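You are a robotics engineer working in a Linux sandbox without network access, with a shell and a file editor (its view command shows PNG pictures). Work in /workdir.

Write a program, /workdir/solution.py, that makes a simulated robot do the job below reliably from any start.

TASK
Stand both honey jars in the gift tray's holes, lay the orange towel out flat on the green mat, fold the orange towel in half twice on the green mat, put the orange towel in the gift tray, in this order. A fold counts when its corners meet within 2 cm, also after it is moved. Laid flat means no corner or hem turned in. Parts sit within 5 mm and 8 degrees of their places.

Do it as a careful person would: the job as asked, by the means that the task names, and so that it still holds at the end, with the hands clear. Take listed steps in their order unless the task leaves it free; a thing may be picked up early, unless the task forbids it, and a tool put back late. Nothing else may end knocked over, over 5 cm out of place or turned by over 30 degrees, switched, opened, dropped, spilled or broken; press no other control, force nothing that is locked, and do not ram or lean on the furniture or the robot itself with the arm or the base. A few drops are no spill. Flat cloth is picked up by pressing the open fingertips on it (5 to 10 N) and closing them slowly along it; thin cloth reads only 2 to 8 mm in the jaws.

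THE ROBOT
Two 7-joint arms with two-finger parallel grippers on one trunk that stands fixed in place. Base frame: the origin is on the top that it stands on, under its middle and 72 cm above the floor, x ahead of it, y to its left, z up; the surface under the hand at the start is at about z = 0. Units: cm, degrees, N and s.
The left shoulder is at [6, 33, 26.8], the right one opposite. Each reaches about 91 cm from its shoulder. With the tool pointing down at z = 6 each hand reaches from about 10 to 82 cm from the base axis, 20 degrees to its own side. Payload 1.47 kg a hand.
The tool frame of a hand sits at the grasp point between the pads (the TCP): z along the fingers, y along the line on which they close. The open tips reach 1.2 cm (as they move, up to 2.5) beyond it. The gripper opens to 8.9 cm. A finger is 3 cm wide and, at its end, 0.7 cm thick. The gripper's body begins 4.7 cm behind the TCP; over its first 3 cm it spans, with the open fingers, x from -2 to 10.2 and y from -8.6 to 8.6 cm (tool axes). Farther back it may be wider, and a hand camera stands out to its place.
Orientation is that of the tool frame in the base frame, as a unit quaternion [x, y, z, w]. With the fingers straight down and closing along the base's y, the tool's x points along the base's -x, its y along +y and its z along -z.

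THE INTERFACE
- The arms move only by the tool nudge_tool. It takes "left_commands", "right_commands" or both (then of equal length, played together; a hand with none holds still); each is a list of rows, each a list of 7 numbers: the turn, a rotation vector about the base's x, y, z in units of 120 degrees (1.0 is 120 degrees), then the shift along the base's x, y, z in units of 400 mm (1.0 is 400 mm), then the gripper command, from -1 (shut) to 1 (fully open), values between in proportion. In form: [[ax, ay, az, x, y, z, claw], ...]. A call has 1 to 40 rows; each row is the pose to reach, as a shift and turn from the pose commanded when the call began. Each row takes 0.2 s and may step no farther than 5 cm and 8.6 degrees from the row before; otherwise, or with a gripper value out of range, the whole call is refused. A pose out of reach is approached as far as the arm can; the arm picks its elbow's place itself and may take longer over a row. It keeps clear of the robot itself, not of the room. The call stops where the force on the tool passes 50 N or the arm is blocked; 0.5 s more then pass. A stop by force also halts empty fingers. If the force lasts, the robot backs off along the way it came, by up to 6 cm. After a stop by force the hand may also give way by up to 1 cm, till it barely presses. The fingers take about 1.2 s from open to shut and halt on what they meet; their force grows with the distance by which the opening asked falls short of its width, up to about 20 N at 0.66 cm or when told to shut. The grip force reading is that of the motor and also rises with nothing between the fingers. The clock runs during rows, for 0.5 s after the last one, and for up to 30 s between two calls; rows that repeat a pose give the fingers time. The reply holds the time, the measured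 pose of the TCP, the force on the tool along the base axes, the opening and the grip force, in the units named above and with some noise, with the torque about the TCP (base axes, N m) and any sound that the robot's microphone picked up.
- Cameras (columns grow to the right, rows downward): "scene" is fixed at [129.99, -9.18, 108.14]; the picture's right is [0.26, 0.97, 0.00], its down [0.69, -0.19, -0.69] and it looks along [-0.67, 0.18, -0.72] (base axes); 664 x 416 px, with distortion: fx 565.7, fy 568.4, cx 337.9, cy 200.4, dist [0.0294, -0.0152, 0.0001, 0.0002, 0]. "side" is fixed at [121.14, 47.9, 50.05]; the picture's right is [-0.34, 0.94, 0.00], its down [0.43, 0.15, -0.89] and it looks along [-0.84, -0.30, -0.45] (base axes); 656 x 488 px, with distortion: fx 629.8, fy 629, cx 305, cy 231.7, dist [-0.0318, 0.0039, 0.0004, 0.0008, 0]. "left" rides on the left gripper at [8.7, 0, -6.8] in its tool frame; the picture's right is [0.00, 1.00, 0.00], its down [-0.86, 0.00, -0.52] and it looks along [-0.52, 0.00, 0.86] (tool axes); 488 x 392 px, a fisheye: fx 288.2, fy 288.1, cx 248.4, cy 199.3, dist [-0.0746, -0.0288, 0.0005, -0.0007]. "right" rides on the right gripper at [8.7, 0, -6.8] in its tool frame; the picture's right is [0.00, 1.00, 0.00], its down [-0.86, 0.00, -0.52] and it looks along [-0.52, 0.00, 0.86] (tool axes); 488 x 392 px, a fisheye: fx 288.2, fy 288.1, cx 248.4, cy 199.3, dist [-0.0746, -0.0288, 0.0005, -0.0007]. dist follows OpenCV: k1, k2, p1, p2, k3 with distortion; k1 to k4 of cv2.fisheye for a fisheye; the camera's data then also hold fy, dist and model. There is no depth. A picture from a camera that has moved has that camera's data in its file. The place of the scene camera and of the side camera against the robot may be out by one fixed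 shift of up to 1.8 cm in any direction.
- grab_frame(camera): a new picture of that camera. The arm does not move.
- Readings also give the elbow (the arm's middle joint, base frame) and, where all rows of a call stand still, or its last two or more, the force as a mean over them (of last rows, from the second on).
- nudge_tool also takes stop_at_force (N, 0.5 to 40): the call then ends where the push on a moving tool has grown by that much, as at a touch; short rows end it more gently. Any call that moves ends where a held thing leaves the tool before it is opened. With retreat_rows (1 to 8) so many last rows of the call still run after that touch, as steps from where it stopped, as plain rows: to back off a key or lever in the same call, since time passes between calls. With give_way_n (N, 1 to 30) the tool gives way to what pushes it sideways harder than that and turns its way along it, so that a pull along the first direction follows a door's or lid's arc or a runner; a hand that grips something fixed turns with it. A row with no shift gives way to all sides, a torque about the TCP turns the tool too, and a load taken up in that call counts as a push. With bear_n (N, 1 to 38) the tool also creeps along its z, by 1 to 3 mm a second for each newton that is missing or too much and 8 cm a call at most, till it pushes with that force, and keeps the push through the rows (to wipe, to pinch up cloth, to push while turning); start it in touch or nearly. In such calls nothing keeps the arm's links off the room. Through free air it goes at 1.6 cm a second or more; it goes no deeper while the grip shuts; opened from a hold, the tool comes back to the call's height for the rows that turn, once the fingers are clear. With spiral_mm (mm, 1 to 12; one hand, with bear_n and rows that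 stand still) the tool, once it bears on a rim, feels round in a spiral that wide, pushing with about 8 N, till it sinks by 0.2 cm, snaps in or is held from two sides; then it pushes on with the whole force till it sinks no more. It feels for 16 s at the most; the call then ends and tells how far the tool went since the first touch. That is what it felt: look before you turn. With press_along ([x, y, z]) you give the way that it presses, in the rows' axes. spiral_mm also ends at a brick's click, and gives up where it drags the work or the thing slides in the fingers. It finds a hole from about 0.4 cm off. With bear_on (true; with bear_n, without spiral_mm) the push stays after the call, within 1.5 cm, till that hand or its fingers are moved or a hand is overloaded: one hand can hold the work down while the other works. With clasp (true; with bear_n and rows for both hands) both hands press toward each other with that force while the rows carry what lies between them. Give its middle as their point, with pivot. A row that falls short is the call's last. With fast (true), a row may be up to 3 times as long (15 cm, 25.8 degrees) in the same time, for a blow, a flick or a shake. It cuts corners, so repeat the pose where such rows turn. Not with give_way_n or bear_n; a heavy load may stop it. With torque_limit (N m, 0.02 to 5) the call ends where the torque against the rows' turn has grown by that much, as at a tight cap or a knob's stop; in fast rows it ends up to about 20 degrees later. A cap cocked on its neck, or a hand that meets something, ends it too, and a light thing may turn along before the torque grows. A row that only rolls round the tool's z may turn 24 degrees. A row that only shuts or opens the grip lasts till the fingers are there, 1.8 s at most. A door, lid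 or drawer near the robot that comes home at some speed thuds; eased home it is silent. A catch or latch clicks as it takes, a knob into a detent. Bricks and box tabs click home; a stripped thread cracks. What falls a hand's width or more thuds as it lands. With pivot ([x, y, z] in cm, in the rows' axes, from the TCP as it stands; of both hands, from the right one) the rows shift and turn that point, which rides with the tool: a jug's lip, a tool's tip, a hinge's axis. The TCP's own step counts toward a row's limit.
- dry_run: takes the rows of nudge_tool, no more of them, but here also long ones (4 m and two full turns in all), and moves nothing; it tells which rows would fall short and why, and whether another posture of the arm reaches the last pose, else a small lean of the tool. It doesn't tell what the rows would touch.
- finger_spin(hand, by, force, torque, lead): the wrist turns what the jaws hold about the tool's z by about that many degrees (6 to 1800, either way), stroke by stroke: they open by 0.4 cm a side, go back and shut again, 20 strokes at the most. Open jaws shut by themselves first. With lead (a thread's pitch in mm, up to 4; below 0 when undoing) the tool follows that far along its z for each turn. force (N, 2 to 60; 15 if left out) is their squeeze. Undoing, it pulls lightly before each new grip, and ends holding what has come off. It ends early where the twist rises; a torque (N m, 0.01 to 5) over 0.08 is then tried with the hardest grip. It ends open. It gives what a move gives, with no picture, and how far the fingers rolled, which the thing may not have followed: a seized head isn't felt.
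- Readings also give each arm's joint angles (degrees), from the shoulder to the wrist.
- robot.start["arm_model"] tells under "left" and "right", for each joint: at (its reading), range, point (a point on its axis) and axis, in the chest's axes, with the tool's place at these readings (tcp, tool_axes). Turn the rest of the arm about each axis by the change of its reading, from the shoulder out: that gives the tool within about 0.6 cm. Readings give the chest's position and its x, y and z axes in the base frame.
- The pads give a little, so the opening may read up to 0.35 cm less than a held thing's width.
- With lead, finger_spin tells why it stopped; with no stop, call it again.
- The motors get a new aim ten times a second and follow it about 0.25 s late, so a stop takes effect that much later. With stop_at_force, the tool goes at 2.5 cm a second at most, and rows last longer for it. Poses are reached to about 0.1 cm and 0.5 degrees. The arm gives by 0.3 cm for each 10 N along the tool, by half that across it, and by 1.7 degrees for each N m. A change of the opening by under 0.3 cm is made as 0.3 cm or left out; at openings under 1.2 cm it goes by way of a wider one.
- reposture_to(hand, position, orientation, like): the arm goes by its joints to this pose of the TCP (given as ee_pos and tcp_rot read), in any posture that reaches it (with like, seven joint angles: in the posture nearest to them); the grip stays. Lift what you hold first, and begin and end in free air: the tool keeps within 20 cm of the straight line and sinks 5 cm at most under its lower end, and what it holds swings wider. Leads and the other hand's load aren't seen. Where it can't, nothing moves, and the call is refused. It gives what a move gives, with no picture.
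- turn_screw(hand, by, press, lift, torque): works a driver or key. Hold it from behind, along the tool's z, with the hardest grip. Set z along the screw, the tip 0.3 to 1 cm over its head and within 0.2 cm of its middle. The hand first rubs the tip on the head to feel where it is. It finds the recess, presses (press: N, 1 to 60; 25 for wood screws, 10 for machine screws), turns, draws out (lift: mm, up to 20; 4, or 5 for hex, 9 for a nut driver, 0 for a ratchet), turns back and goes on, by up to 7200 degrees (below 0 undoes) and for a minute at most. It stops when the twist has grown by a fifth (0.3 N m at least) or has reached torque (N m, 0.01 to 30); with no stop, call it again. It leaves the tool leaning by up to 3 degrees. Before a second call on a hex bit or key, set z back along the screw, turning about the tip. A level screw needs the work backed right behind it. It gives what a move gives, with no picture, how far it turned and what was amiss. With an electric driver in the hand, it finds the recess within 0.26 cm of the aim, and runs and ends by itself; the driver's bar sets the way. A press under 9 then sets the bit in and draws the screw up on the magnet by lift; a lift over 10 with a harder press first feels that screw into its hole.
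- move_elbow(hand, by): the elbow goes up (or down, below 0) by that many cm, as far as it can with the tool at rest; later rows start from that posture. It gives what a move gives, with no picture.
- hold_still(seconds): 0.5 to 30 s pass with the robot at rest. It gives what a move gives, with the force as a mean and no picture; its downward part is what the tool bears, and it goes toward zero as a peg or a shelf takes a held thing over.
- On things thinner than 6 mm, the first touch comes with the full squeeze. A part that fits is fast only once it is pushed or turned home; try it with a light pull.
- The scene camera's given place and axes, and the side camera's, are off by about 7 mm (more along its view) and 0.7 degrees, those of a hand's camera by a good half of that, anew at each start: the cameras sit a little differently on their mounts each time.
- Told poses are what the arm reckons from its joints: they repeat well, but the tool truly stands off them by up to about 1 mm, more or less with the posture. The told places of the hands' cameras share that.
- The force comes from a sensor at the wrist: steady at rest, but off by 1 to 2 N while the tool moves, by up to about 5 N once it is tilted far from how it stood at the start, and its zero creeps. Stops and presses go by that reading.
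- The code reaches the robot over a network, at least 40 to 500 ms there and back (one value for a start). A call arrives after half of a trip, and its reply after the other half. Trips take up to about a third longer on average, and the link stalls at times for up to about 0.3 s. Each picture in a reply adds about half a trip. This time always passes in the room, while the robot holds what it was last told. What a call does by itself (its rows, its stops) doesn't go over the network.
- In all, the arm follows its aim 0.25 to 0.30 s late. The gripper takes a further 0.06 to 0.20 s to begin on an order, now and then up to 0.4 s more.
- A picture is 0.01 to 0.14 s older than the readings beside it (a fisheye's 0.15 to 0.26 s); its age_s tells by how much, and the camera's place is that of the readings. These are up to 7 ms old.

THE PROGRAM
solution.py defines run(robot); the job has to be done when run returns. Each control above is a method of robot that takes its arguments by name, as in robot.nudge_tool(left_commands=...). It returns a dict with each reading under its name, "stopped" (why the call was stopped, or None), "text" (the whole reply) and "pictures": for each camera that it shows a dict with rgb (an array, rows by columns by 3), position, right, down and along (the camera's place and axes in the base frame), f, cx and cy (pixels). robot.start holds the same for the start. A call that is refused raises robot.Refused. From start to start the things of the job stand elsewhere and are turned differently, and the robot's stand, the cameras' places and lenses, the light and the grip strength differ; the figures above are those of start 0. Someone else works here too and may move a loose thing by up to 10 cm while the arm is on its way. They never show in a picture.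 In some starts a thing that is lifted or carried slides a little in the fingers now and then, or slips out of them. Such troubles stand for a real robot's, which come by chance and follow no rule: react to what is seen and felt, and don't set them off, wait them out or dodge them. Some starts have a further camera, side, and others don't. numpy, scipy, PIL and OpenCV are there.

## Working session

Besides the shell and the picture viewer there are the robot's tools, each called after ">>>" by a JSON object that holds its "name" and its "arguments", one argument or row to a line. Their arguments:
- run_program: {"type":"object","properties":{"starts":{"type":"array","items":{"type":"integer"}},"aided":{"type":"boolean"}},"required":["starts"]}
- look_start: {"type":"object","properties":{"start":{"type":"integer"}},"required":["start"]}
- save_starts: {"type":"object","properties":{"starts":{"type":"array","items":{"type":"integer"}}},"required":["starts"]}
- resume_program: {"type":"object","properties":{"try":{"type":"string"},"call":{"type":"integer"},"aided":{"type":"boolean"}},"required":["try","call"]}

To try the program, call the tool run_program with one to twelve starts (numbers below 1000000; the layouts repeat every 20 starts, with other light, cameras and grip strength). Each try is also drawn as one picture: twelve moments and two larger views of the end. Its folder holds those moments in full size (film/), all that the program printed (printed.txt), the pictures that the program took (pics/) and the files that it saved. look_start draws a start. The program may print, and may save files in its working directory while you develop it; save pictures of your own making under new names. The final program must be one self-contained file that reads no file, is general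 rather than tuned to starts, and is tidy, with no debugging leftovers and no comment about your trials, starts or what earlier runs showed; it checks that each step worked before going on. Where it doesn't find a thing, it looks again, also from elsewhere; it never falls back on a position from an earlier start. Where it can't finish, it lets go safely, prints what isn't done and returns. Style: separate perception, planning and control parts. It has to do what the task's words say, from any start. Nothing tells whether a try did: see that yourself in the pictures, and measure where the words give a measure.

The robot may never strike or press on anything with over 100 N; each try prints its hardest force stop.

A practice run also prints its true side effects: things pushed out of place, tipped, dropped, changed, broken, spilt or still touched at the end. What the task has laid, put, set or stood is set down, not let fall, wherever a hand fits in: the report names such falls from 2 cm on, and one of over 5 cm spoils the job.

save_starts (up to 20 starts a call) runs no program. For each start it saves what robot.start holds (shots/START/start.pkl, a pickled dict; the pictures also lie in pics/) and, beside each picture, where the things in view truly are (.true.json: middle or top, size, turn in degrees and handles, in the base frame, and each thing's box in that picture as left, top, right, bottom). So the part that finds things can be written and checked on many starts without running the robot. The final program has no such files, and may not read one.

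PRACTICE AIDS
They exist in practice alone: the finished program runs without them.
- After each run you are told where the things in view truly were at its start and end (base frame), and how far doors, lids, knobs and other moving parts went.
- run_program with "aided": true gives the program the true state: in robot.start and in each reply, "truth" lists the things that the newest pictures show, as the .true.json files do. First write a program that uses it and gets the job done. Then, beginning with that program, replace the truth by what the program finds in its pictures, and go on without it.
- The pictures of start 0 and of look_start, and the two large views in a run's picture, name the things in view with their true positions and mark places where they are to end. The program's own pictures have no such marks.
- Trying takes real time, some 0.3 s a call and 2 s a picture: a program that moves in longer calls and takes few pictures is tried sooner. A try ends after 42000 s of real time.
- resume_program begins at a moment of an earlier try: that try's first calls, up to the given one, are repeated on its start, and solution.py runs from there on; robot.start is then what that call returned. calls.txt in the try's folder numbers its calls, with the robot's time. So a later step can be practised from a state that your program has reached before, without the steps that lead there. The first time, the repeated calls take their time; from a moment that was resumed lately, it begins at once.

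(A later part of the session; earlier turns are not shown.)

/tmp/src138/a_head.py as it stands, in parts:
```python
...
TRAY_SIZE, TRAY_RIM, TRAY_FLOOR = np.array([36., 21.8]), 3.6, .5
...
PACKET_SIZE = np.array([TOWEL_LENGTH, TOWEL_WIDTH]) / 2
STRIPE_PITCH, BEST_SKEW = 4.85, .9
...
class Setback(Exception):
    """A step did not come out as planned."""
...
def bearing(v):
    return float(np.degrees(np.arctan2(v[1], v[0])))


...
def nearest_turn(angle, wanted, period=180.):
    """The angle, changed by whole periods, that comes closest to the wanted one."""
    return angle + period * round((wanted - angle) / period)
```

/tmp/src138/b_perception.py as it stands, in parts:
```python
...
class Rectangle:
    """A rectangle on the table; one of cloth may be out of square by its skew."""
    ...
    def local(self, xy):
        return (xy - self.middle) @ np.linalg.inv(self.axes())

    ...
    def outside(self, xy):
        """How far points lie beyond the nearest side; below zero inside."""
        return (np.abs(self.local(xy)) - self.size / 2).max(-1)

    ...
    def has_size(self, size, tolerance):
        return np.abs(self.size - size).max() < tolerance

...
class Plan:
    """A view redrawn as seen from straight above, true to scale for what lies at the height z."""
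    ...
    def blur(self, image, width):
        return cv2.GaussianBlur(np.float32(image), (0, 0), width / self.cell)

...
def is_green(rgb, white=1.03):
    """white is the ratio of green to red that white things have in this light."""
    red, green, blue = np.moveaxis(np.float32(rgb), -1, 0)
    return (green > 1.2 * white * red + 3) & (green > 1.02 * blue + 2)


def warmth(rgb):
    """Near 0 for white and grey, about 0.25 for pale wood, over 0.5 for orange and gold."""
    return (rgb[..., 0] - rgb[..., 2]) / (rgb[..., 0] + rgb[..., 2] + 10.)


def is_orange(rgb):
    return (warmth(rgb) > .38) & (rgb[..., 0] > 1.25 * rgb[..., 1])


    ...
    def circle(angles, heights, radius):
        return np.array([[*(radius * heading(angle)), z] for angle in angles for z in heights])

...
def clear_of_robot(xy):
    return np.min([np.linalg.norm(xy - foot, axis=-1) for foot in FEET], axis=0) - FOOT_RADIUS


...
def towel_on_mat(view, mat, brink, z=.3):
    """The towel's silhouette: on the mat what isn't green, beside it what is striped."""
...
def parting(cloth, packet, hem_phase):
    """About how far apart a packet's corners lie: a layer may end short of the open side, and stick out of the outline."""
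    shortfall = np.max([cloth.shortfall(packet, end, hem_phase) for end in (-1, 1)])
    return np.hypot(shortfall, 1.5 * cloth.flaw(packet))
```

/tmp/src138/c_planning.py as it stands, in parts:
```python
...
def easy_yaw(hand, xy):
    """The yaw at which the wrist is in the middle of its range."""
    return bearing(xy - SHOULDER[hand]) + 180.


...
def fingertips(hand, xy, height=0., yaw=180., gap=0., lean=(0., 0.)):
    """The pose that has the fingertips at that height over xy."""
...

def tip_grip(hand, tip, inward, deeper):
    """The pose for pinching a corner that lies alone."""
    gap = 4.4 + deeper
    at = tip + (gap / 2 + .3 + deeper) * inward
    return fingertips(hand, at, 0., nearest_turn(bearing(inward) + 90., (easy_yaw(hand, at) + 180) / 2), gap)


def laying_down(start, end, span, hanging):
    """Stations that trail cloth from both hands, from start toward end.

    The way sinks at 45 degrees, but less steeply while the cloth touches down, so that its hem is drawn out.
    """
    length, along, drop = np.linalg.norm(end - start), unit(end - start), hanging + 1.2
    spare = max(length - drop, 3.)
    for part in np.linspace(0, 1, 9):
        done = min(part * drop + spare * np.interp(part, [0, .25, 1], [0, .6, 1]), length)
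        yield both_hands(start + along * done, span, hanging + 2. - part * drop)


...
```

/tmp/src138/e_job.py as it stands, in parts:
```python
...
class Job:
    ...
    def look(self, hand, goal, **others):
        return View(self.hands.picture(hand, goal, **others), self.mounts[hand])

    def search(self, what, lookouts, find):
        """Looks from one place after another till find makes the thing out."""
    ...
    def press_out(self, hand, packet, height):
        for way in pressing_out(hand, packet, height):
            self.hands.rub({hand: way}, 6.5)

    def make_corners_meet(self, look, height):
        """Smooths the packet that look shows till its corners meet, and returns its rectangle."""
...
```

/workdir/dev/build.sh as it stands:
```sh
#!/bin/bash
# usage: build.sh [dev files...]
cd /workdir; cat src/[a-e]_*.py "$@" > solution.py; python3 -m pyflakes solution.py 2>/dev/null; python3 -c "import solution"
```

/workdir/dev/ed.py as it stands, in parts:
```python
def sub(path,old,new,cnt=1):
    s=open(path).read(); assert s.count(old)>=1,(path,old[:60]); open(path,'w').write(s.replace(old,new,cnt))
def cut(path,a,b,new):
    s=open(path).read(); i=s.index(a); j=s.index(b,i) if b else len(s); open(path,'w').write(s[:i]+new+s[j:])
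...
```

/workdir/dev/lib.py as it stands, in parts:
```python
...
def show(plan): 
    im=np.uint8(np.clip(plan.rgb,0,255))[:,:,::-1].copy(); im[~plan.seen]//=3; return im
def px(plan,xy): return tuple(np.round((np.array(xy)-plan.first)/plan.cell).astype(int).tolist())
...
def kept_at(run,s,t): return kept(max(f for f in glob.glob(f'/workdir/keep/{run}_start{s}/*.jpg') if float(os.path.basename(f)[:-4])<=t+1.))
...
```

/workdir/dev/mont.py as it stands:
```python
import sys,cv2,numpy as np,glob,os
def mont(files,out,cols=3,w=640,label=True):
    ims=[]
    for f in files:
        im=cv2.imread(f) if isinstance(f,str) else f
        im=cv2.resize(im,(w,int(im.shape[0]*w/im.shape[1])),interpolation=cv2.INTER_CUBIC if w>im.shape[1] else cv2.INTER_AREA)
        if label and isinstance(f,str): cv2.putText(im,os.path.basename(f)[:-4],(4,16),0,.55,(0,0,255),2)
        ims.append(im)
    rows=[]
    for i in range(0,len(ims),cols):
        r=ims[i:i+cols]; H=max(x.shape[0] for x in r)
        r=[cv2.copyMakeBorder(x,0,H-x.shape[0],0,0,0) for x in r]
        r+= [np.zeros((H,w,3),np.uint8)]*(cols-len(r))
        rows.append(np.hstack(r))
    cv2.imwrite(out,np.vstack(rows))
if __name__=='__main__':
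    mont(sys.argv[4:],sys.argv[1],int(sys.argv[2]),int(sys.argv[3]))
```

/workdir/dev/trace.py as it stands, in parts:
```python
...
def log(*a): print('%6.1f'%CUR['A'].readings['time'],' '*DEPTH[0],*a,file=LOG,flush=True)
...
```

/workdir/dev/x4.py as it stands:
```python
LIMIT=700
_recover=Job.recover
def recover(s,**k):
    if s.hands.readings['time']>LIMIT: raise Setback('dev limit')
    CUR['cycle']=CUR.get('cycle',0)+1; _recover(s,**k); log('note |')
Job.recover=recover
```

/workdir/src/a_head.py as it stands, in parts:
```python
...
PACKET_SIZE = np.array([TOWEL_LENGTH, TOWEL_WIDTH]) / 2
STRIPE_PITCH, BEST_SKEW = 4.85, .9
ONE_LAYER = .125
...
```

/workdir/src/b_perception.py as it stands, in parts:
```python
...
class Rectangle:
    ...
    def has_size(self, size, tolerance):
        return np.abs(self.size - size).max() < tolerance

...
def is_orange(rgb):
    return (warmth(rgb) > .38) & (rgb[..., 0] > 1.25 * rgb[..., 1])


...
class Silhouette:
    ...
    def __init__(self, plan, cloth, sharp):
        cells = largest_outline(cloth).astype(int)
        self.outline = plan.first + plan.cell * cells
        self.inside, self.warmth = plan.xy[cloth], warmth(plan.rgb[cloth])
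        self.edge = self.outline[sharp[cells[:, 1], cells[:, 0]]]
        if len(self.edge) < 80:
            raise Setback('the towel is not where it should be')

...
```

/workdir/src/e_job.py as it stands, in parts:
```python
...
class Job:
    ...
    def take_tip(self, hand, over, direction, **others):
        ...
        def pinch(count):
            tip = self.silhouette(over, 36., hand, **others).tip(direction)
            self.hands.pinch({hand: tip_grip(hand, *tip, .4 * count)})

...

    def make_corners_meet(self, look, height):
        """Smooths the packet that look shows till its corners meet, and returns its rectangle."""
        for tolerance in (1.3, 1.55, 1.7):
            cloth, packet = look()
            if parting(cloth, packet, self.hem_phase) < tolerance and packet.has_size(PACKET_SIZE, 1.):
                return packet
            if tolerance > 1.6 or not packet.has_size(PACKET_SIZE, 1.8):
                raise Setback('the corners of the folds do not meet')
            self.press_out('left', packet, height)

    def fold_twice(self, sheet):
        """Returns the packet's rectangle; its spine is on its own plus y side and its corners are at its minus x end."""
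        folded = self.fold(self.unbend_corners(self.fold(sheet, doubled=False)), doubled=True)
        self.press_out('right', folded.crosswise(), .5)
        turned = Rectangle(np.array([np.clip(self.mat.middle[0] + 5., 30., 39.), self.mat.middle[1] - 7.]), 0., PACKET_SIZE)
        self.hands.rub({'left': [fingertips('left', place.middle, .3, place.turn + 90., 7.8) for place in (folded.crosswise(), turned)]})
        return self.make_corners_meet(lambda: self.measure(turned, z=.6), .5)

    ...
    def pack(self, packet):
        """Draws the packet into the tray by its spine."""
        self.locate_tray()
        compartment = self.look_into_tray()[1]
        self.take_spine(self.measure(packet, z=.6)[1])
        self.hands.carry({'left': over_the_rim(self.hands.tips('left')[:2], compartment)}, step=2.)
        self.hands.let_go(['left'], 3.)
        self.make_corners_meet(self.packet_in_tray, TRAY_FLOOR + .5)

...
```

View /workdir/dev/m.png

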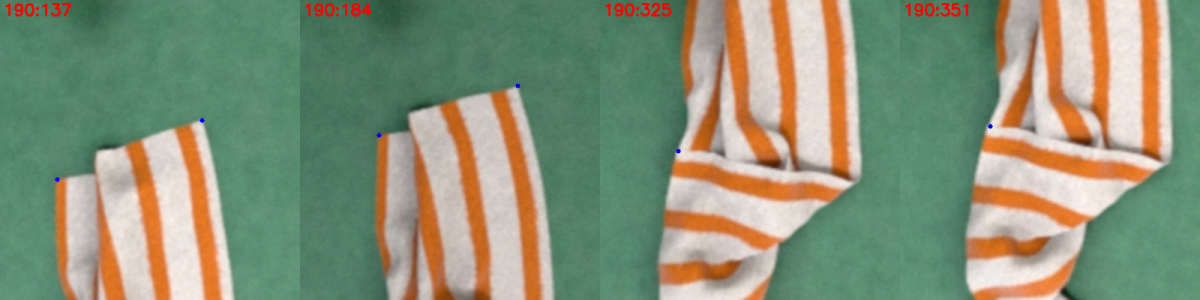

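```bash
cd /workdir && cat > dev/tp.py <<'E'
import sys,re,glob,json,numpy as np
np.set_printoptions(precision=1,suppress=True)
tot={}
for run in sys.argv[1:]:
  for f in sorted(glob.glob(f'runs/{run}_start*/log.txt')):
    tip=None;k=0;out=[]
    for l in open(f):
        C=re.search(r'C(\[\[.*?\]\])',l); C=np.array(json.loads(C.group(1))) if C else None
        m=re.search(r' tip \[(.*?)\] \[(.*?)\]',l)
        if m: tip=np.array(m.group(1).split(),float); inw=np.array(m.group(2).split(),float); C0=C; t0=l.split()[0]
        elif 'note |' in l: k=0;tip=None
        elif ('gather' in l) and tip is not None and C0 is not None and C is not None:
            ok='!!' not in l
            i=np.linalg.norm(C0[:,:2]-tip,axis=1).argmin(); d=np.linalg.norm(C0[i,:2]-tip)
            tot.setdefault(k,[]).append(ok)
            if not ok or k: out.append('%s#%d%s d%.1f z%.1f mv%.1f'%(t0.split('.')[0],k,'+' if ok else '-',d,C0[i,2],(C[i,:2]-C0[i,:2])@inw))
            k=0 if ok else k+1; tip=None
    if out: print(f.split('/')[1],' | '.join(out))
print({k:(sum(v),len(v)) for k,v in tot.items()})
E
python3 dev/tp.py 114 117 138; cat dev/sp.py; python3 dev/sp.py 117; python3 dev/sp.py 138
```

```text
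114_start158 151#0- d0.8 z0.1 mv-0.3 | 175#1+ d2.4 z0.1 mv2.3 | 210#0- d0.2 z0.2 mv-0.1 | 237#1+ d0.2 z0.4 mv2.0
117_start167 145#0- d0.4 z0.1 mv-0.3 | 176#1+ d1.7 z0.1 mv3.1
117_start168 139#0- d0.7 z0.1 mv1.0 | 161#1+ d1.6 z0.2 mv2.6
117_start169 238#0- d0.5 z0.6 mv-1.1 | 263#1+ d0.3 z0.5 mv2.1 | 1397#0- d0.2 z0.6 mv0.3 | 1426#1+ d0.2 z0.1 mv2.2
117_start172 188#0- d0.3 z0.5 mv-1.0 | 216#1+ d0.1 z0.5 mv3.0 | 479#0- d0.3 z0.1 mv-0.2 | 508#1+ d0.2 z0.1 mv3.3
117_start173 1089#0- d0.2 z0.1 mv-0.8 | 1113#1+ d0.1 z0.1 mv2.9
117_start175 639#0- d0.1 z1.1 mv-1.3 | 667#1+ d0.1 z0.4 mv2.6
117_start177 151#0- d0.5 z0.1 mv-0.7 | 172#1+ d0.1 z0.1 mv3.2
138_start180 449#0- d0.2 z0.1 mv0.1 | 477#1+ d0.2 z0.1 mv2.2
138_start190 137#0- d0.4 z0.1 mv-1.2 | 163#1- d0.7 z0.1 mv-2.3 | 184#2- d0.9 z0.1 mv-2.2 | 216#0- d0.3 z0.1 mv-1.8 | 238#1- d0.1 z0.1 mv-2.3 | 265#2- d0.2 z0.1 mv-2.5 | 299#0- d0.2 z0.1 mv-1.9 | 325#1- d1.4 z0.1 mv-2.2 | 351#2+ d1.5 z0.1 mv2.2
138_start191 200#0- d0.2 z0.1 mv-0.8 | 224#1+ d0.2 z0.1 mv2.8 | 694#0- d0.2 z0.6 mv-0.5 | 719#1+ d0.2 z0.5 mv2.8
138_start196 151#0- d0.2 z1.1 mv-0.7 | 176#1+ d0.5 z0.1 mv2.5 | 769#0- d62.5 z0.2 mv0.0 | 796#1- d62.5 z0.2 mv0.0 | 824#2- d62.5 z0.2 mv0.0
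138_start197 152#0- d0.5 z0.1 mv0.8 | 176#1+ d0.6 z0.1 mv2.2
138_start198 156#0- d0.4 z0.1 mv-0.7 | 183#1+ d0.4 z0.1 mv3.4
{0: (235, 256), 1: (17, 21), 2: (1, 4)}
"""sp.py RUN.. : one line per cycle, spreading part only"""
import subprocess,sys,re
for run in sys.argv[1:]:
    for l in subprocess.run(['python3','dev/s.py',run],capture_output=True,text=True).stdout.splitlines():
        m=re.match(r'(\d+):',l)
        if m: s=m.group(1)
        l=re.split(r' sq-?\d',l)[0]+(' OK' if 'SPREAD' in l else '')
        l=re.sub(r'^.*?(?= t\d+| w\d+)','',l,count=1); l=re.sub(r' t\d+| R[lr]| keep|stop\(.*?\)@\d+|\[3\d\.\dx|END.*','',l); l=re.sub(r'@\d+\]',']',l)
        l=l.replace('!!gather:the fingers are empty','E').replace('!!spread:does not lie flat','NF').replace('!!take_long_hem:hold a long hem','NH').replace('!!spread:did not open out','NO')
        l=re.sub(r'E@\d+','E',l); print(s,re.sub(r' +',' ',re.sub(r' w[\d/]+','',l)))
160  tr S47 S39 42.7 f0.5 o0.86] 43.1 f0.6 o0.99] iron iron 43.2 f0.4 o1.00] 43.6 f0.3 o1.00] OK
162  tr S45 S40 42.8 f0.6 o0.87] 43.2 f0.4 o0.99] iron 43.2 f0.4 o0.99] 43.5 f0.4 o1.00] OK
162  tr tr tr tr !!take_long_hem:not get opposite corners@932 
162  S47 S36 42.6 f1.5 o0.82] 43.2 f1.4 o0.99] iron iron 43.4 f0.8 o1.00] iron 43.5 f0.7 o0.99] OK
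162  S39 tr tr tr S41 S38 42.8 f0.8 o0.82] 43.1 f0.6 o0.99] iron iron 43.2 f0.4 o0.99] 43.4 f0.4 o0.98] OK
165  tr S44 S38 42.6 f0.5 o0.90] 43.1 f0.7 o0.99] iron 43.2 f0.4 o0.99] 43.6 f0.4 o1.00] OK
167  E tr S47 S36 43.0 f1.0 o0.84] 43.0 f0.9 o0.97] iron iron 43.0 f0.8 o0.97] iron 43.0 f0.8 o0.97] 43.5 f0.4 o0.99] OK
167  tr S47 S35 [21.1x43.0 f0.2 o0.87] 43.1 f0.8 o0.98] iron 43.1 f0.8 o0.98] iron 43.2 f0.7 o0.99] 43.3 f0.6 o0.99] OK
167  tr tr S47 S38 43.0 f0.4 o0.83] 43.2 f2.1 o0.97] iron 43.1 f2.2 o0.97] iron 43.2 f2.2 o0.97] NF@1402 
167  S47 S38 43.0 f0.8 o0.78] 43.0 f1.3 o0.97] iron 43.1 f1.3 o0.98] NF@1586 
168  E tr !!take_long_hem:the fingers are empty@217 
168  S47 S35 [20.3x42.4 f1.7 o0.82] 43.2 f1.2 o0.99] iron 43.2 f0.4 o0.99] 43.5 f0.4 o1.00] OK
169  tr E S45 S34 38.2 f2.1 o0.83] 38.9 f0.9 o0.88] NF@373 
169  tr S41 S30 NH@556 
169  S45 S35 37.1 f0.5 o0.76] 39.5 f1.4 o0.90] NF@686 
169  tr S47 S37 41.0 f1.7 o0.86] 42.6 f5.0 o0.94] iron iron 43.0 f1.6 o0.99] iron 43.2 f0.8 o0.99] OK
169  tr S43 E S36 42.3 f2.2 o0.88] 43.0 f2.7 o0.97] iron 43.2 f2.8 o0.96] iron 43.0 f0.9 o0.94] NF@1540 
172  tr E S46 S36 35.3 f1.9 o0.77] NO@304 
172  tr tr S46 E S35 [21.0x42.2 f1.0 o0.84] 43.2 f1.3 o1.00] iron iron iron 43.0 f0.5 o0.98] 43.0 f0.4 o0.98] OK
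173  tr S45 S42 NH@251 
173  tr tr S47 S37 42.4 f0.8 o0.80] 43.2 f1.2 o0.99] iron 43.4 f0.9 o0.99] iron 43.3 f1.0 o0.98] NF@518 
173  S47 S38 43.0 f1.3 o0.87] 43.1 f1.3 o0.98] iron iron 43.3 f0.6 o0.98] 43.2 f0.4 o0.98] OK
173  tr tr S45 E S33 [21.9x42.3 f1.0 o0.85] 43.1 f1.2 o0.98] iron iron 43.4 f0.4 o1.00] 43.4 f0.3 o0.98] OK
173  tr S47 S37 43.0 f0.8 o0.88] 43.1 f1.4 o0.97] iron iron iron 43.3 f0.4 o0.98] 43.4 f0.3 o0.97] OK
175  tr S47 S39 42.3 f0.7 o0.88] 43.2 f0.6 o0.99] iron 43.3 f0.3 o0.99] 43.5 f0.3 o0.98] OK
175  E S47 S23 NH@744 
175  S42 S38 [16.9x36.4 f1.8 o0.49] NO@844 
175  tr S42 S35 42.9 f0.9 o0.81] 43.3 f1.0 o0.98] iron iron iron 43.3 f1.6 o0.97] iron 43.4 f1.7 o0.97] NF@1111 
175  S43 S36 [21.7x31.6 f2.5 o0.50] NO@1248 
175  tr S38 tr tr S47 S38 42.8 f0.5 o0.84] 43.2 f0.8 o1.00] iron 43.1 f0.4 o0.99] OK
176  tr S44 S37 [21.3x43.0 f0.7 o0.76] 43.2 f0.9 o0.97] iron iron 43.3 f0.9 o0.98] 43.5 f0.5 o0.99] OK
177  E tr S46 S37 43.0 f0.9 o0.87] 43.2 f0.7 o0.98] iron 43.2 f0.6 o0.98] 43.6 f0.7 o0.99] OK
179  tr S41 S37 37.5 f0.4 o0.72] 38.8 f2.1 o0.89] NF@297 
179  S42 S37 38.1 f1.1 o0.46] NO@427 
179  tr tr S35 tr S45 S36 39.6 f1.2 o0.72] 41.1 f1.3 o0.93] iron iron iron iron 43.0 f1.4 o0.92] iron iron 43.0 f0.4 o0.98] 43.0 f0.4 o0.99] OK
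179  tr tr S42 S32 !!spread:where it should be@1398 
179  tr S41 S38 42.6 f1.0 o0.83] 42.6 f1.3 o0.97] iron iron 43.0 f0.4 o0.97] 43.2 f0.4 o0.97] OK
180  tr S41 S39 40.5 f0.9 o0.68] 42.1 f2.4 o0.96] iron iron 43.1 f2.7 o0.96] iron 43.2 f3.0 o0.96] NF@358 
180  S43 E S35 [20.4x38.7 f1.7 o0.62] 42.7 f3.0 o0.97] iron iron 43.4 f2.5 o0.98] iron iron 43.3 f2.4 o0.99] NF@625 
180  S42 S34 [23.5x42.3 f1.1 o0.78] 42.9 f1.7 o0.98] iron iron 43.3 f0.5 o0.98] iron 43.2 f0.5 o0.98] 43.3 f0.4 o0.98] OK
181  tr tr S47 S34 42.7 f0.6 o0.88] 43.1 f0.8 o0.99] iron iron 43.4 f0.6 o0.98] 43.4 f0.6 o0.98] OK
183  tr S47 S36 42.6 f0.8 o0.87] 43.0 f0.6 o0.99] iron 43.1 f0.7 o0.99] 43.5 f0.3 o1.00] OK
183  S47 S38 42.3 f1.1 o0.75] 43.1 f0.7 o1.00] iron 43.4 f0.5 o1.00] OK
184  tr S47 S36 34.0 f2.3 o0.67] NO@258 
184  tr S38 tr S46 S31 38.2 f1.8 o0.78] 39.1 f1.9 o0.90] NF@512 
184  S42 S36 42.6 f1.0 o0.87] 43.0 f1.9 o0.97] iron iron 43.2 f0.6 o0.99] 43.5 f0.5 o1.00] OK
186  tr S47 S39 41.9 f0.6 o0.90] 43.3 f0.6 o1.00] iron 43.2 f0.4 o1.00] 43.6 f0.4 o1.00] OK
187  tr !!take_long_hem:thing left the tool@198 
187  tr S40 S37 [23.5x30.3 f2.3 o0.52] NO@395 
187  tr tr S37 tr S40 S37 [2.0x43.0 f17.1 o0.53] [22.9x41.0 f4.5 o0.70] iron iron iron [29.4x43.0 f8.8 o0.75] NF@792 
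190  E E E 
190  E E E 
190  E E S40 S35 42.5 f2.5 o0.82] 43.1 f0.7 o0.99] iron 43.3 f0.4 o0.98] 43.6 f0.3 o0.99] OK
191  E tr S47 S37 42.5 f2.1 o0.86] 43.0 f0.5 o0.98] iron 43.0 f0.5 o0.99] 43.3 f0.5 o0.97] OK
191  E S46 S33 [21.5x32.3 f1.8 o0.64] NO@796 
194  tr S47 S40 43.0 f0.7 o0.90] 43.3 f0.5 o0.98] iron 43.4 f0.5 o1.00] 43.7 f0.5 o1.00] OK
196  E tr S47 S35 43.0 f0.4 o0.82] 43.1 f0.6 o0.98] iron iron 43.0 f0.5 o0.98] 43.6 f0.4 o1.00] OK
196  E E E 
197  E tr S47 S36 43.0 f0.3 o0.88] 43.0 f0.8 o0.98] iron 43.0 f0.7 o0.99] 43.4 f0.5 o0.99] OK
198  E tr S47 S37 42.8 f1.1 o0.91] 43.2 f0.6 o0.99] iron iron 43.3 f0.4 o0.99] 43.7 f0.3 o1.00] OK
```

```bash
cd /workdir && cat dev/sil.py | head -30; cat > /tmp/a.py <<'E'
exec(open('/workdir/dev/lib.py').read())
ims=[]
for t in (750,769):
    d=kept_at(138,196,t); c=towel_on_mat(d['view'],d['mat'],d['brink']); p=Plan(d['view'],d['mat'].middle,32.,.3); im=show(p)
    for q in c.outline: cv2.circle(im,px(p,q),1,(255,0,255),-1)
    ims.append(im); print(len(c.inside)*.15**2,len(c.edge),np.mean(c.warmth>.38))
cv2.imwrite('/workdir/dev/m.png',np.hstack(ims))
E
python3 /tmp/a.py
```

```text
"""sil.py cols w RUN_start:time[:kind] : silhouettes with fitted rectangle; kind 0 flat,1 F1,2 F2"""
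LAST=[0]
exec(open('/workdir/dev/lib.py').read())
ims=[]
for a in sys.argv[3:]:
    s,t,*k=a.split(':'); d=kept_at(*s.split('_'),float(t)); k=int(k[0]) if k else 0
    size=np.array([(31.5,43),(21.5,31.5),(15.75,21.5),(21.5,15.75),(21.5,15.75)][k]); z=.6 if k else .3
    if k==4: T=d['tray']; S=towel_in_tray(d['view'],Rectangle(T.place(*COMPARTMENT),T.turn,COMPARTMENT_SIZE)); z=1.1
    else: S=towel_on_mat(d['view'],d['mat'],d['brink'],z)
    R=S.rectangle(size); reach=size.max()/2+4
    p=Plan(d['view'],R.middle,reach,z,reach/300); im=show(p)
    for q,e in zip(S.edge,R.outside(S.edge)): cv2.circle(im,px(p,q),1 if abs(e)<.8 else 2,(0,255,255) if abs(e)<.8 else (0,0,255),-1)
    cv2.polylines(im,[np.array([px(p,c) for c in R.corners()])],True,(255,0,255),1)
    for q in ([] if d['C'] is None else d['C']): cv2.circle(im,px(p,q[:2]),4,(255,0,0),-1)
    cv2.putText(im,'%s %s f%.1f'%(a,R.size.round(1),S.flaw(R)),(4,20),0,.7,(0,0,255),2); ims.append(im)
mont(ims,'/workdir/dev/m.png',int(sys.argv[1]),int(sys.argv[2]))
358.02 353 0.0
1400.445 643 0.0016708974647344237
```

View /workdir/dev/m.png

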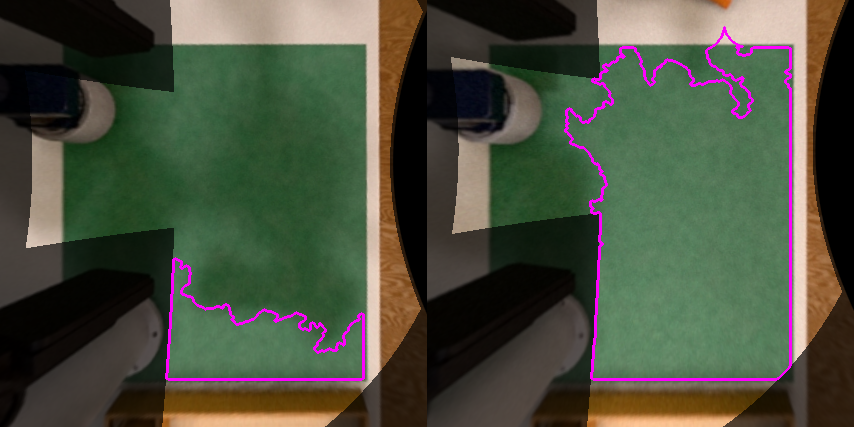

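```bash
cd /workdir && cat dev/ed.py; cat > /tmp/a.py <<'E'
exec(open('/workdir/dev/lib.py').read())
import re
out=[]
for run in (114,117,138):
  for f in sorted(glob.glob(f'runs/{run}_start*/log.txt')):
    s=f.split('start')[1].split('/')[0]
    for l in open(f):
        if ' tip [' in l:
            t=float(l.split()[0]); d=kept_at(run,s,t)
            try: c=towel_on_mat(d['view'],d['mat'],d['brink'])
            except Setback: continue
            plan=Plan(d['view'],d['mat'].middle,32.,.3); rgb=plan.blur(plan.rgb,.12)
            field=plan.seen & (clear_of_robot(plan.xy) > .8) & (plan.xy[..., 0] > 8)&(d['mat'].outside(plan.xy)<-.5)
            red, green, _ = np.r_[rgb[field & ~is_green(rgb) & ~is_orange(rgb)], np.ones((1, 3))].T
            out.append((round(float(np.mean(c.warmth>.38)),2),round(float(np.median(green/(red+.01))),2),int(len(c.inside)*.0225),run,s,t))
out.sort(); print(out[:14],out[-8:]); out.sort(key=lambda o:o[1]); print(out[:4],out[-12:])
E
python3 /tmp/a.py
```

```text
def sub(path,old,new,cnt=1):
    s=open(path).read(); assert s.count(old)>=1,(path,old[:60]); open(path,'w').write(s.replace(old,new,cnt))
def cut(path,a,b,new):
    s=open(path).read(); i=s.index(a); j=s.index(b,i) if b else len(s); open(path,'w').write(s[:i]+new+s[j:])
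A,B,C,D,E='src/a_head.py','src/b_perception.py','src/c_planning.py','src/d_control.py','src/e_job.py'
[(0.0, 1.21, 1118, 138, '196', 824.5), (0.0, 1.22, 1216, 138, '196', 796.5), (0.0, 1.24, 358, 138, '196', 750.3), (0.0, 1.26, 1400, 138, '196', 769.6), (0.2, 0.97, 65, 114, '141', 633.2), (0.23, 0.91, 601, 138, '187', 645.4), (0.23, 0.96, 73, 117, '175', 1398.5), (0.24, 0.96, 502, 138, '181', 168.1), (0.24, 1.02, 49, 117, '173', 1540.5), (0.25, 0.91, 267, 138, '187', 219.3), (0.25, 0.94, 127, 117, '179', 1269.1), (0.25, 0.95, 40, 117, '162', 839.4), (0.25, 0.95, 114, 117, '167', 1149.6), (0.25, 0.96, 368, 117, '165', 161.5)] [(0.38, 0.91, 282, 114, '150', 250.9), (0.39, 0.86, 24, 117, '172', 367.1), (0.39, 0.87, 236, 138, '180', 676.7), (0.39, 0.87, 237, 138, '180', 679.3), (0.41, 0.89, 239, 138, '183', 676.0), (0.41, 0.89, 239, 138, '183', 679.0), (0.41, 0.94, 289, 114, '157', 345.4), (0.41, 0.94, 290, 114, '157', 342.6)]
[(0.36, 0.85, 361, 138, '180', 410.7), (0.36, 0.85, 362, 138, '180', 408.2), (0.34, 0.86, 608, 138, '196', 176.1), (0.36, 0.86, 240, 117, '172', 188.6)] [(0.3, 1.04, 584, 117, '169', 520.6), (0.3, 1.04, 628, 117, '169', 447.5), (0.3, 1.04, 681, 117, '169', 751.9), (0.26, 1.05, 62, 117, '173', 999.9), (0.29, 1.05, 739, 117, '169', 1397.5), (0.29, 1.05, 1225, 117, '169', 396.2), (0.3, 1.05, 768, 117, '169', 1426.0), (0.31, 1.05, 1256, 117, '169', 701.6), (0.0, 1.21, 1118, 138, '196', 824.5), (0.0, 1.22, 1216, 138, '196', 796.5), (0.0, 1.24, 358, 138, '196', 750.3), (0.0, 1.26, 1400, 138, '196', 769.6)]
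```

```bash
cd /workdir && cat > dev/tr.py <<'E'
"""tr.py RUN.. : every look at a packet in the tray"""
exec(open('/workdir/dev/lib.py').read())
for run in sys.argv[1:]:
  for f in sorted(glob.glob(f'runs/{run}_start*/data.jsonl')):
    o=[]
    for l in open(f):
        d=json.loads(l)
        if d['tag']=='rect' and d['R'][1]>33 and d['C'] and (not o or d['pic']!=last):
            last=d['pic']; R=Rectangle(np.array(d['R'][:2]),d['R'][2],np.array(d['R'][3:5]),d['R'][5]); C=np.array(d['C'])
            D=max(np.linalg.norm(a-b) for a in C for b in C); loc=R.local(C[:,:2])+R.size/2
            o.append('%d %.1fx%.1f D%.1f x%.1f..%.1f o%.2f h%.1f'%(d['t'],*R.size,D,loc[:,0].min(),loc[:,0].max(),d['open'],d['top']))
    if o: print(f.split('/')[1][-3:],' | '.join(o))
E
python3 dev/tr.py 114 117 138; python3 dev/sil.py 4 330 138_194:560:4 138_194:600:4 138_196:600:4 138_196:676:4
```

```text
140 690 21.2x16.3 D1.5 x-0.3..0.1 o0.27 h2.0 | 716 21.4x16.1 D1.1 x-0.2..0.2 o0.26 h2.1
143 616 21.0x16.2 D1.7 x-0.3..0.0 o0.26 h2.1 | 643 21.2x16.2 D1.4 x-0.2..0.2 o0.26 h1.9 | 669 21.2x16.0 D1.2 x-0.3..0.1 o0.26 h1.8
144 632 19.9x15.9 D0.7 x-0.4..-0.2 o0.24 h5.0 | 656 19.9x15.8 D0.7 x-0.5..-0.1 o0.23 h5.0
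146 1171 21.2x16.1 D1.8 x-0.5..0.4 o0.26 h2.1 | 1197 21.3x16.0 D1.3 x-0.5..0.2 o0.26 h2.0
150 688 21.1x16.1 D1.1 x-0.1..0.2 o0.26 h2.3 | 713 21.1x16.0 D1.0 x-0.0..0.1 o0.26 h2.3
151 613 20.7x16.2 D0.9 x-0.5..-0.1 o0.26 h2.6 | 637 20.8x16.1 D1.0 x-0.5..-0.2 o0.26 h2.5
154 592 20.2x16.1 D1.0 x-0.4..0.1 o0.25 h4.1 | 618 20.2x16.1 D0.9 x-0.4..0.1 o0.25 h4.0
158 635 20.9x15.9 D0.7 x-0.4..-0.1 o0.25 h2.4 | 660 21.1x16.8 D1.3 x-0.2..0.0 o0.26 h2.0 | 684 21.1x16.8 D1.2 x-0.1..0.2 o0.26 h3.1
160 610 21.1x16.0 D1.1 x-0.3..0.1 o0.25 h3.8 | 634 21.2x16.1 D0.9 x-0.3..0.1 o0.25 h3.8
162 2038 21.1x16.0 D1.3 x-0.2..0.1 o0.26 h2.4 | 2067 21.2x16.0 D1.1 x-0.2..0.2 o0.26 h2.2
165 704 21.1x16.4 D1.5 x-0.6..0.3 o0.26 h2.6 | 734 21.2x16.1 D1.4 x-0.6..0.3 o0.26 h2.0
167 643 18.3x16.2 D0.9 x-0.7..-0.4 o0.21 h4.9 | 666 18.3x16.1 D0.9 x-0.7..-0.4 o0.22 h4.9 | 688 18.4x16.2 D1.0 x-0.7..-0.4 o0.22 h4.8
168 622 21.2x15.9 D0.9 x-0.2..0.4 o0.26 h2.1
169 1198 19.4x16.2 D1.2 x-0.1..0.2 o0.23 h3.9 | 1222 19.2x16.2 D0.9 x-0.3..-0.1 o0.23 h3.9 | 1246 19.3x16.2 D1.0 x-0.5..-0.1 o0.23 h3.9
172 917 21.2x15.8 D2.2 x-0.2..0.8 o0.26 h2.3 | 944 21.4x15.8 D1.6 x-0.3..0.5 o0.26 h2.2
173 2006 20.7x16.1 D1.5 x-0.0..0.7 o0.25 h3.2
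175 1849 20.7x15.9 D2.0 x-1.3..0.1 o0.25 h3.6 | 1874 20.7x15.8 D2.0 x-1.2..0.0 o0.25 h3.6
176 778 21.3x16.2 D1.3 x-0.0..0.6 o0.26 h2.1 | 802 21.3x16.1 D1.1 x0.1..0.5 o0.26 h2.1
177 597 21.2x16.1 D1.9 x-0.8..-0.0 o0.26 h2.3
179 1109 19.2x16.1 D1.8 x-0.2..0.0 o0.22 h5.2 | 1133 19.0x16.0 D1.7 x-0.4..-0.1 o0.22 h5.3 | 1157 19.1x15.9 D1.8 x-0.3..0.0 o0.22 h5.4 | 1990 20.8x15.6 D1.3 x-0.8..0.4 o0.25 h2.9
186 637 21.2x16.1 D1.1 x-0.1..0.3 o0.26 h2.0
190 778 20.8x15.9 D1.4 x-0.4..0.2 o0.26 h3.3 | 800 20.9x16.0 D1.4 x-0.4..0.2 o0.26 h3.2
194 657 19.9x16.1 D1.3 x-0.2..0.4 o0.24 h3.9 | 685 19.8x16.1 D1.0 x-0.1..0.2 o0.24 h3.9 | 713 19.9x16.0 D0.9 x-0.1..0.3 o0.24 h3.8
196 629 20.1x16.2 D1.1 x-0.3..0.1 o0.24 h3.4 | 653 20.1x16.1 D1.1 x-0.3..0.1 o0.25 h3.3 | 676 20.3x16.0 D1.2 x-0.0..0.5 o0.25 h3.2
197 627 20.8x16.1 D1.4 x-0.3..-0.1 o0.26 h2.2 | 653 21.0x16.1 D1.2 x-0.3..0.0 o0.26 h2.3
198 689 20.4x15.8 D1.4 x-1.1..-0.8 o0.26 h2.7 | 719 21.1x16.0 D1.3 x-0.2..0.0 o0.26 h2.5Traceback (most recent call last):
  File "/workdir/dev/sil.py", line 8, in <module>
    if k==4: T=d['tray']; S=towel_in_tray(d['view'],Rectangle(T.place(*COMPARTMENT),T.turn,COMPARTMENT_SIZE)); z=1.1
                            ~~~~~~~~~~~~~^^^^^^^^^^^^^^^^^^^^^^^^^^^^^^^^^^^^^^^^^^^^^^^^^^^^^^^^^^^^^^^^^^^^
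  File "<string>", line 465, in towel_in_tray
  File "<string>", line 383, in __init__
Setback: the towel is not where it should be
```

View /workdir/dev/m.png

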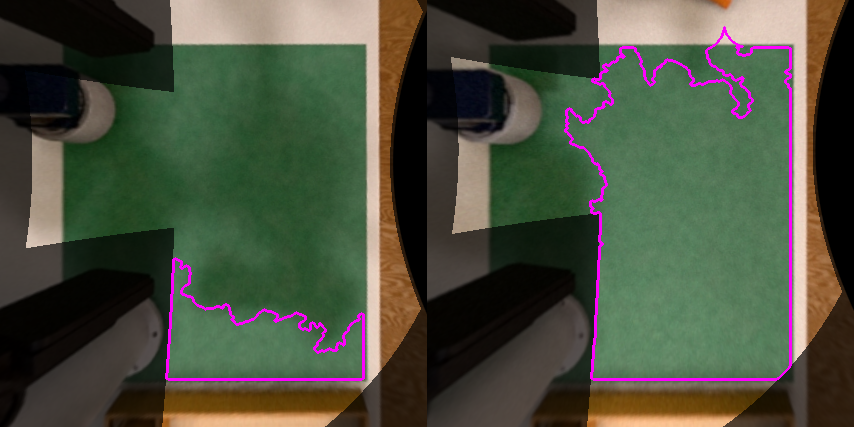

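```bash
cd /workdir && cat > /tmp/e.py <<'E'
exec(open('dev/ed.py').read())
sub(B,"if len(self.edge) < 80:","if len(self.edge) < 80 or np.mean(self.warmth > ORANGE) < .1:")
sub(B,"(warmth(rgb) > .38) &","(warmth(rgb) > ORANGE) &")
sub(A,"STRIPE_PITCH, BEST_SKEW = 4.85, .9","STRIPE_PITCH, ORANGE, BEST_SKEW = 4.85, .38, .9")
sub(B,"return np.abs(self.size - size).max() < tolerance","return np.all(np.abs(self.size - size) < tolerance)")
cut(C,"def tip_grip(","def laying_down",'''def tip_grip(hand, tip, inward, misses):
    """The pose for pinching a corner that lies alone; after a miss it is wider and bears more on the outer finger."""
    gap = 4.4 + .4 * misses
    at = tip + (gap / 2 + .3 + .3 * misses) * inward
    yaw = nearest_turn(bearing(inward) + 90., (easy_yaw(hand, at) + 180) / 2)
    return fingertips(hand, at, 0., yaw, gap, (1. + 2.5 * misses) * inward)


''')
sub(E,"tip_grip(hand, *tip, .4 * count)","tip_grip(hand, *tip, count)")
cut(E,"    def make_corners_meet(","    def fold_twice",'''    def make_corners_meet(self, look, height, curl=0.):
        """Smooths the packet that look shows till its corners meet; its closed end may curl by so much."""
        leeway = np.array([1. + curl, 1.])
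        for tolerance in (1.3, 1.55, 1.7):
            cloth, packet = look()
            if parting(cloth, packet, self.hem_phase) < tolerance and packet.has_size(PACKET_SIZE, leeway):
                return packet
            if tolerance > 1.6 or not packet.has_size(PACKET_SIZE, leeway + .8):
                raise Setback('the corners of the folds do not meet')
            self.press_out('left', packet, height)

''')
sub(E,"self.make_corners_meet(self.packet_in_tray, TRAY_FLOOR + .5)","self.make_corners_meet(self.packet_in_tray, TRAY_FLOOR + .5, curl=1.5)")
E
python3 /tmp/e.py; cat dev/lm.py; python3 dev/lm.py 114 117 138
```

```text
"""lm.py RUN.. : tries at lifting the middle line"""
exec(open('/workdir/dev/lib.py').read())
import re
for run in sys.argv[1:]:
  for f in sorted(glob.glob(f'/workdir/runs/{run}_start*/log.txt')):
    sides=[]; n=0
    for l in open(f):
        w=l.split()
        if len(w)<2: continue
        if w[1]=='spread': print('\n'+f.split('start')[1][:3],w[0][:-2].rjust(4),end=' '); n=0
        if w[1]=='gather' or w[1]=='!!': sides=[]
        if w[1]=='sides': sides.append(','.join(re.findall(r'-?\d+\.?\d*',l.split('sides')[1])))
        if w[1]=='lift_middle' and (n or w[2]!='True'): print(('F1' if not n else '')+w[2][0],'/'.join(re.findall(r' w(-?[\d.]+)',l)),'<%s>'%' '.join(sides),end=' | ')
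        if w[1]=='fold': n+=1
        if w[1]=='!!' and w[2] in('fold','smooth_middle','fold_twice'): print('!!',w[2],end=' ')

140  438 T 0.46/0.49 <12.9,13.1 13.1,12.5> | 
141  377 T 0.44/0.56 <12.9,12.1 13.,12.1> | !! fold_twice 
143  367 T 0.36/0.43 <12.8,12.7 13.2,12.7> | 
144  397 T 0.39/0.64 <11.8,11.9 12.8,12.7> | 
146  319 T 0.39/0.48 <12.9,12.2 11.9,11.9> | !! fold_twice 
146  903 T 0.48/0.48 <13.,12.7 12.7,12.5> | 
149  392 F 0.44/1.20 <13.5,12.4 13.9,13.4> | F 0.40/1.20 <13.9,13.2 13.7,13.7> | F 0.40/1.20 <12.9,12.8 14.,14.> | !! fold 
150  443 T 0.35/0.45 <12.9,12.5 13.1,12.7> | 
151  369 T 0.37/0.51 <13.,12.3 12.9,12.9> | 
154  345 T 0.43/0.43 <13.1,12.8 13.2,12.2> | 
158  385 T 0.45/0.40 <12.8,12.5 12.1,12.8> | 
160  367 T 0.43/0.49 <12.8,11.6 13.,12.5> | 
162  432 F 0.43/0.29 <13.7,12.6 13.7,14.6> | F 0.43/1.21 <13.1,13. 14.,13.> | F 0.43/1.21 <13.,11.8 13.8,13.1> | !! fold 
162 1144 F 0.36/0.29 <13.5,12.5 13.9,14.> | T 0.49/0.36 <13.7,12.4 13.2,13.3> | !! fold 
162 1775 T 0.40/0.49 <13.1,12.3 13.,12.6> | 
165  373 F 0.41/1.20 <13.8,12.8 14.,12.7> | T 0.41/0.41 <13.7,13.2 12.2,12.5> | 
167  398 T 0.52/0.48 <13.,12.4 13.2,12.9> | 
167  983 T 0.40/0.48 <11.3,12.2 12.4,12.6> | !! fold 
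168  392 T 0.36/0.47 <12.7,12.6 12.6,12.6> | 
169  957 T 0.39/0.45 <12.8,12.9 12.6,13.> | 
172  654 T 0.35/0.45 <12.7,13.1 12.6,12.9> | 
173  737 F 0.47/0.29 <13.1,13.4 13.9,13.8> | T 0.44/0.36 <12.9,13.7 12.2,12.3> | !! fold 
173 1236 F 0.36/0.29 <13.3,12.8 13.9,14.> | T 0.40/0.40 <12.7,12.9 12.2,12.9> | !! fold_twice 
173 1773 T 0.40/0.61 <13.2,13.2 13.1,13.> | 
175  343 F 0.36/1.20 <13.8,12.2 13.9,13.> | F 0.41/1.20 <13.,11.4 13.9,12.8> | F 0.43/1.20 <13.4,13.4 13.7,12.9> | !! fold 
175 1597 T 0.36/0.48 <12.6,11.3 12.5,13.1> | 
176  394 F 0.41/0.22 <14.6,12.4 13.,14.1> | F 0.44/1.26 <14.,12.6 13.8,12.9> | T 0.44/0.44 <13.6,12.4 12.8,12.8> | 
177  361 T 0.40/0.64 <13.2,12.2 13.4,13.5> | 
179  872 T 0.41/0.41 <13.1,12.8 12.7,12.8> | 
179 1629 F 0.32/0.27 <11.8,13.4 13.5,13.6> | F 0.27/0.27 <13.5,13. 11.9,13.2> | T 0.35/0.51 <11.3,10.8 12.2,12.9> | 
180  871 F 0.36/0.36 <12.6,12.4 13.7,11.4> | F 0.41/1.16 <13.4,11.7 12.8,13.4> | F 0.41/1.21 <13.5,11.6 12.8,13.3> | !! fold 
181  436 F 0.36/0.60 <14.1,12.1 12.1,13.> | F 0.44/1.12 <11.7,10.7 13.2,12.5> | T 0.60/0.39 <12.7,12.4 11.7,12.8> | !! fold_twice 
183  371 F 0.48/1.15 <13.8,12.7 14.,12.6> | F 0.43/1.20 <13.2,12.1 14.,13.4> | F 0.36/1.20 <13.2,11.7 14.,13.8> | !! fold 
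183  822 F 0.36/1.15 <13.1,11.3 13.5,12.7> | F 0.41/1.20 <12.7,11.1 12.6,12.5> | T 0.43/0.43 <12.5,12.7 12.5,12.6> | !! fold_twice 
184  731 F 0.52/0.40 <13.2,12.6 12.9,13.8> | T 0.36/0.48 <13.,12.5 12.8,12.1> | !! fold_twice 
186  362 T 0.43/0.47 <12.8,13. 12.9,12.6> | 
190  528 T 0.39/0.48 <12.8,12.5 12.9,12.8> | 
191  425 F 0.53/0.44 <12.7,12.4 11.2,13.3> | F 0.59/0.36 <12.7,12.6 11.2,13.2> | F 0.44/1.16 <11.7,12.2 13.4,12.9> | !! fold 
194  354 T 0.34/0.46 <13.,13. 12.9,12.6> | 
196  387 T 0.36/0.52 <13.1,12.2 12.8,12.1> | 
197  363 T 0.35/0.53 <12.8,12.5 13.1,12.2> | 
198  409 T 0.35/0.49 <13.,12.5 13.6,12.9> | 
```

```bash
cd /workdir && sed -i 's/^LIMIT=.*/LIMIT=2000/' dev/x4.py && dev/build.sh dev/trace.py dev/x4.py
```

```text
(no output)
```

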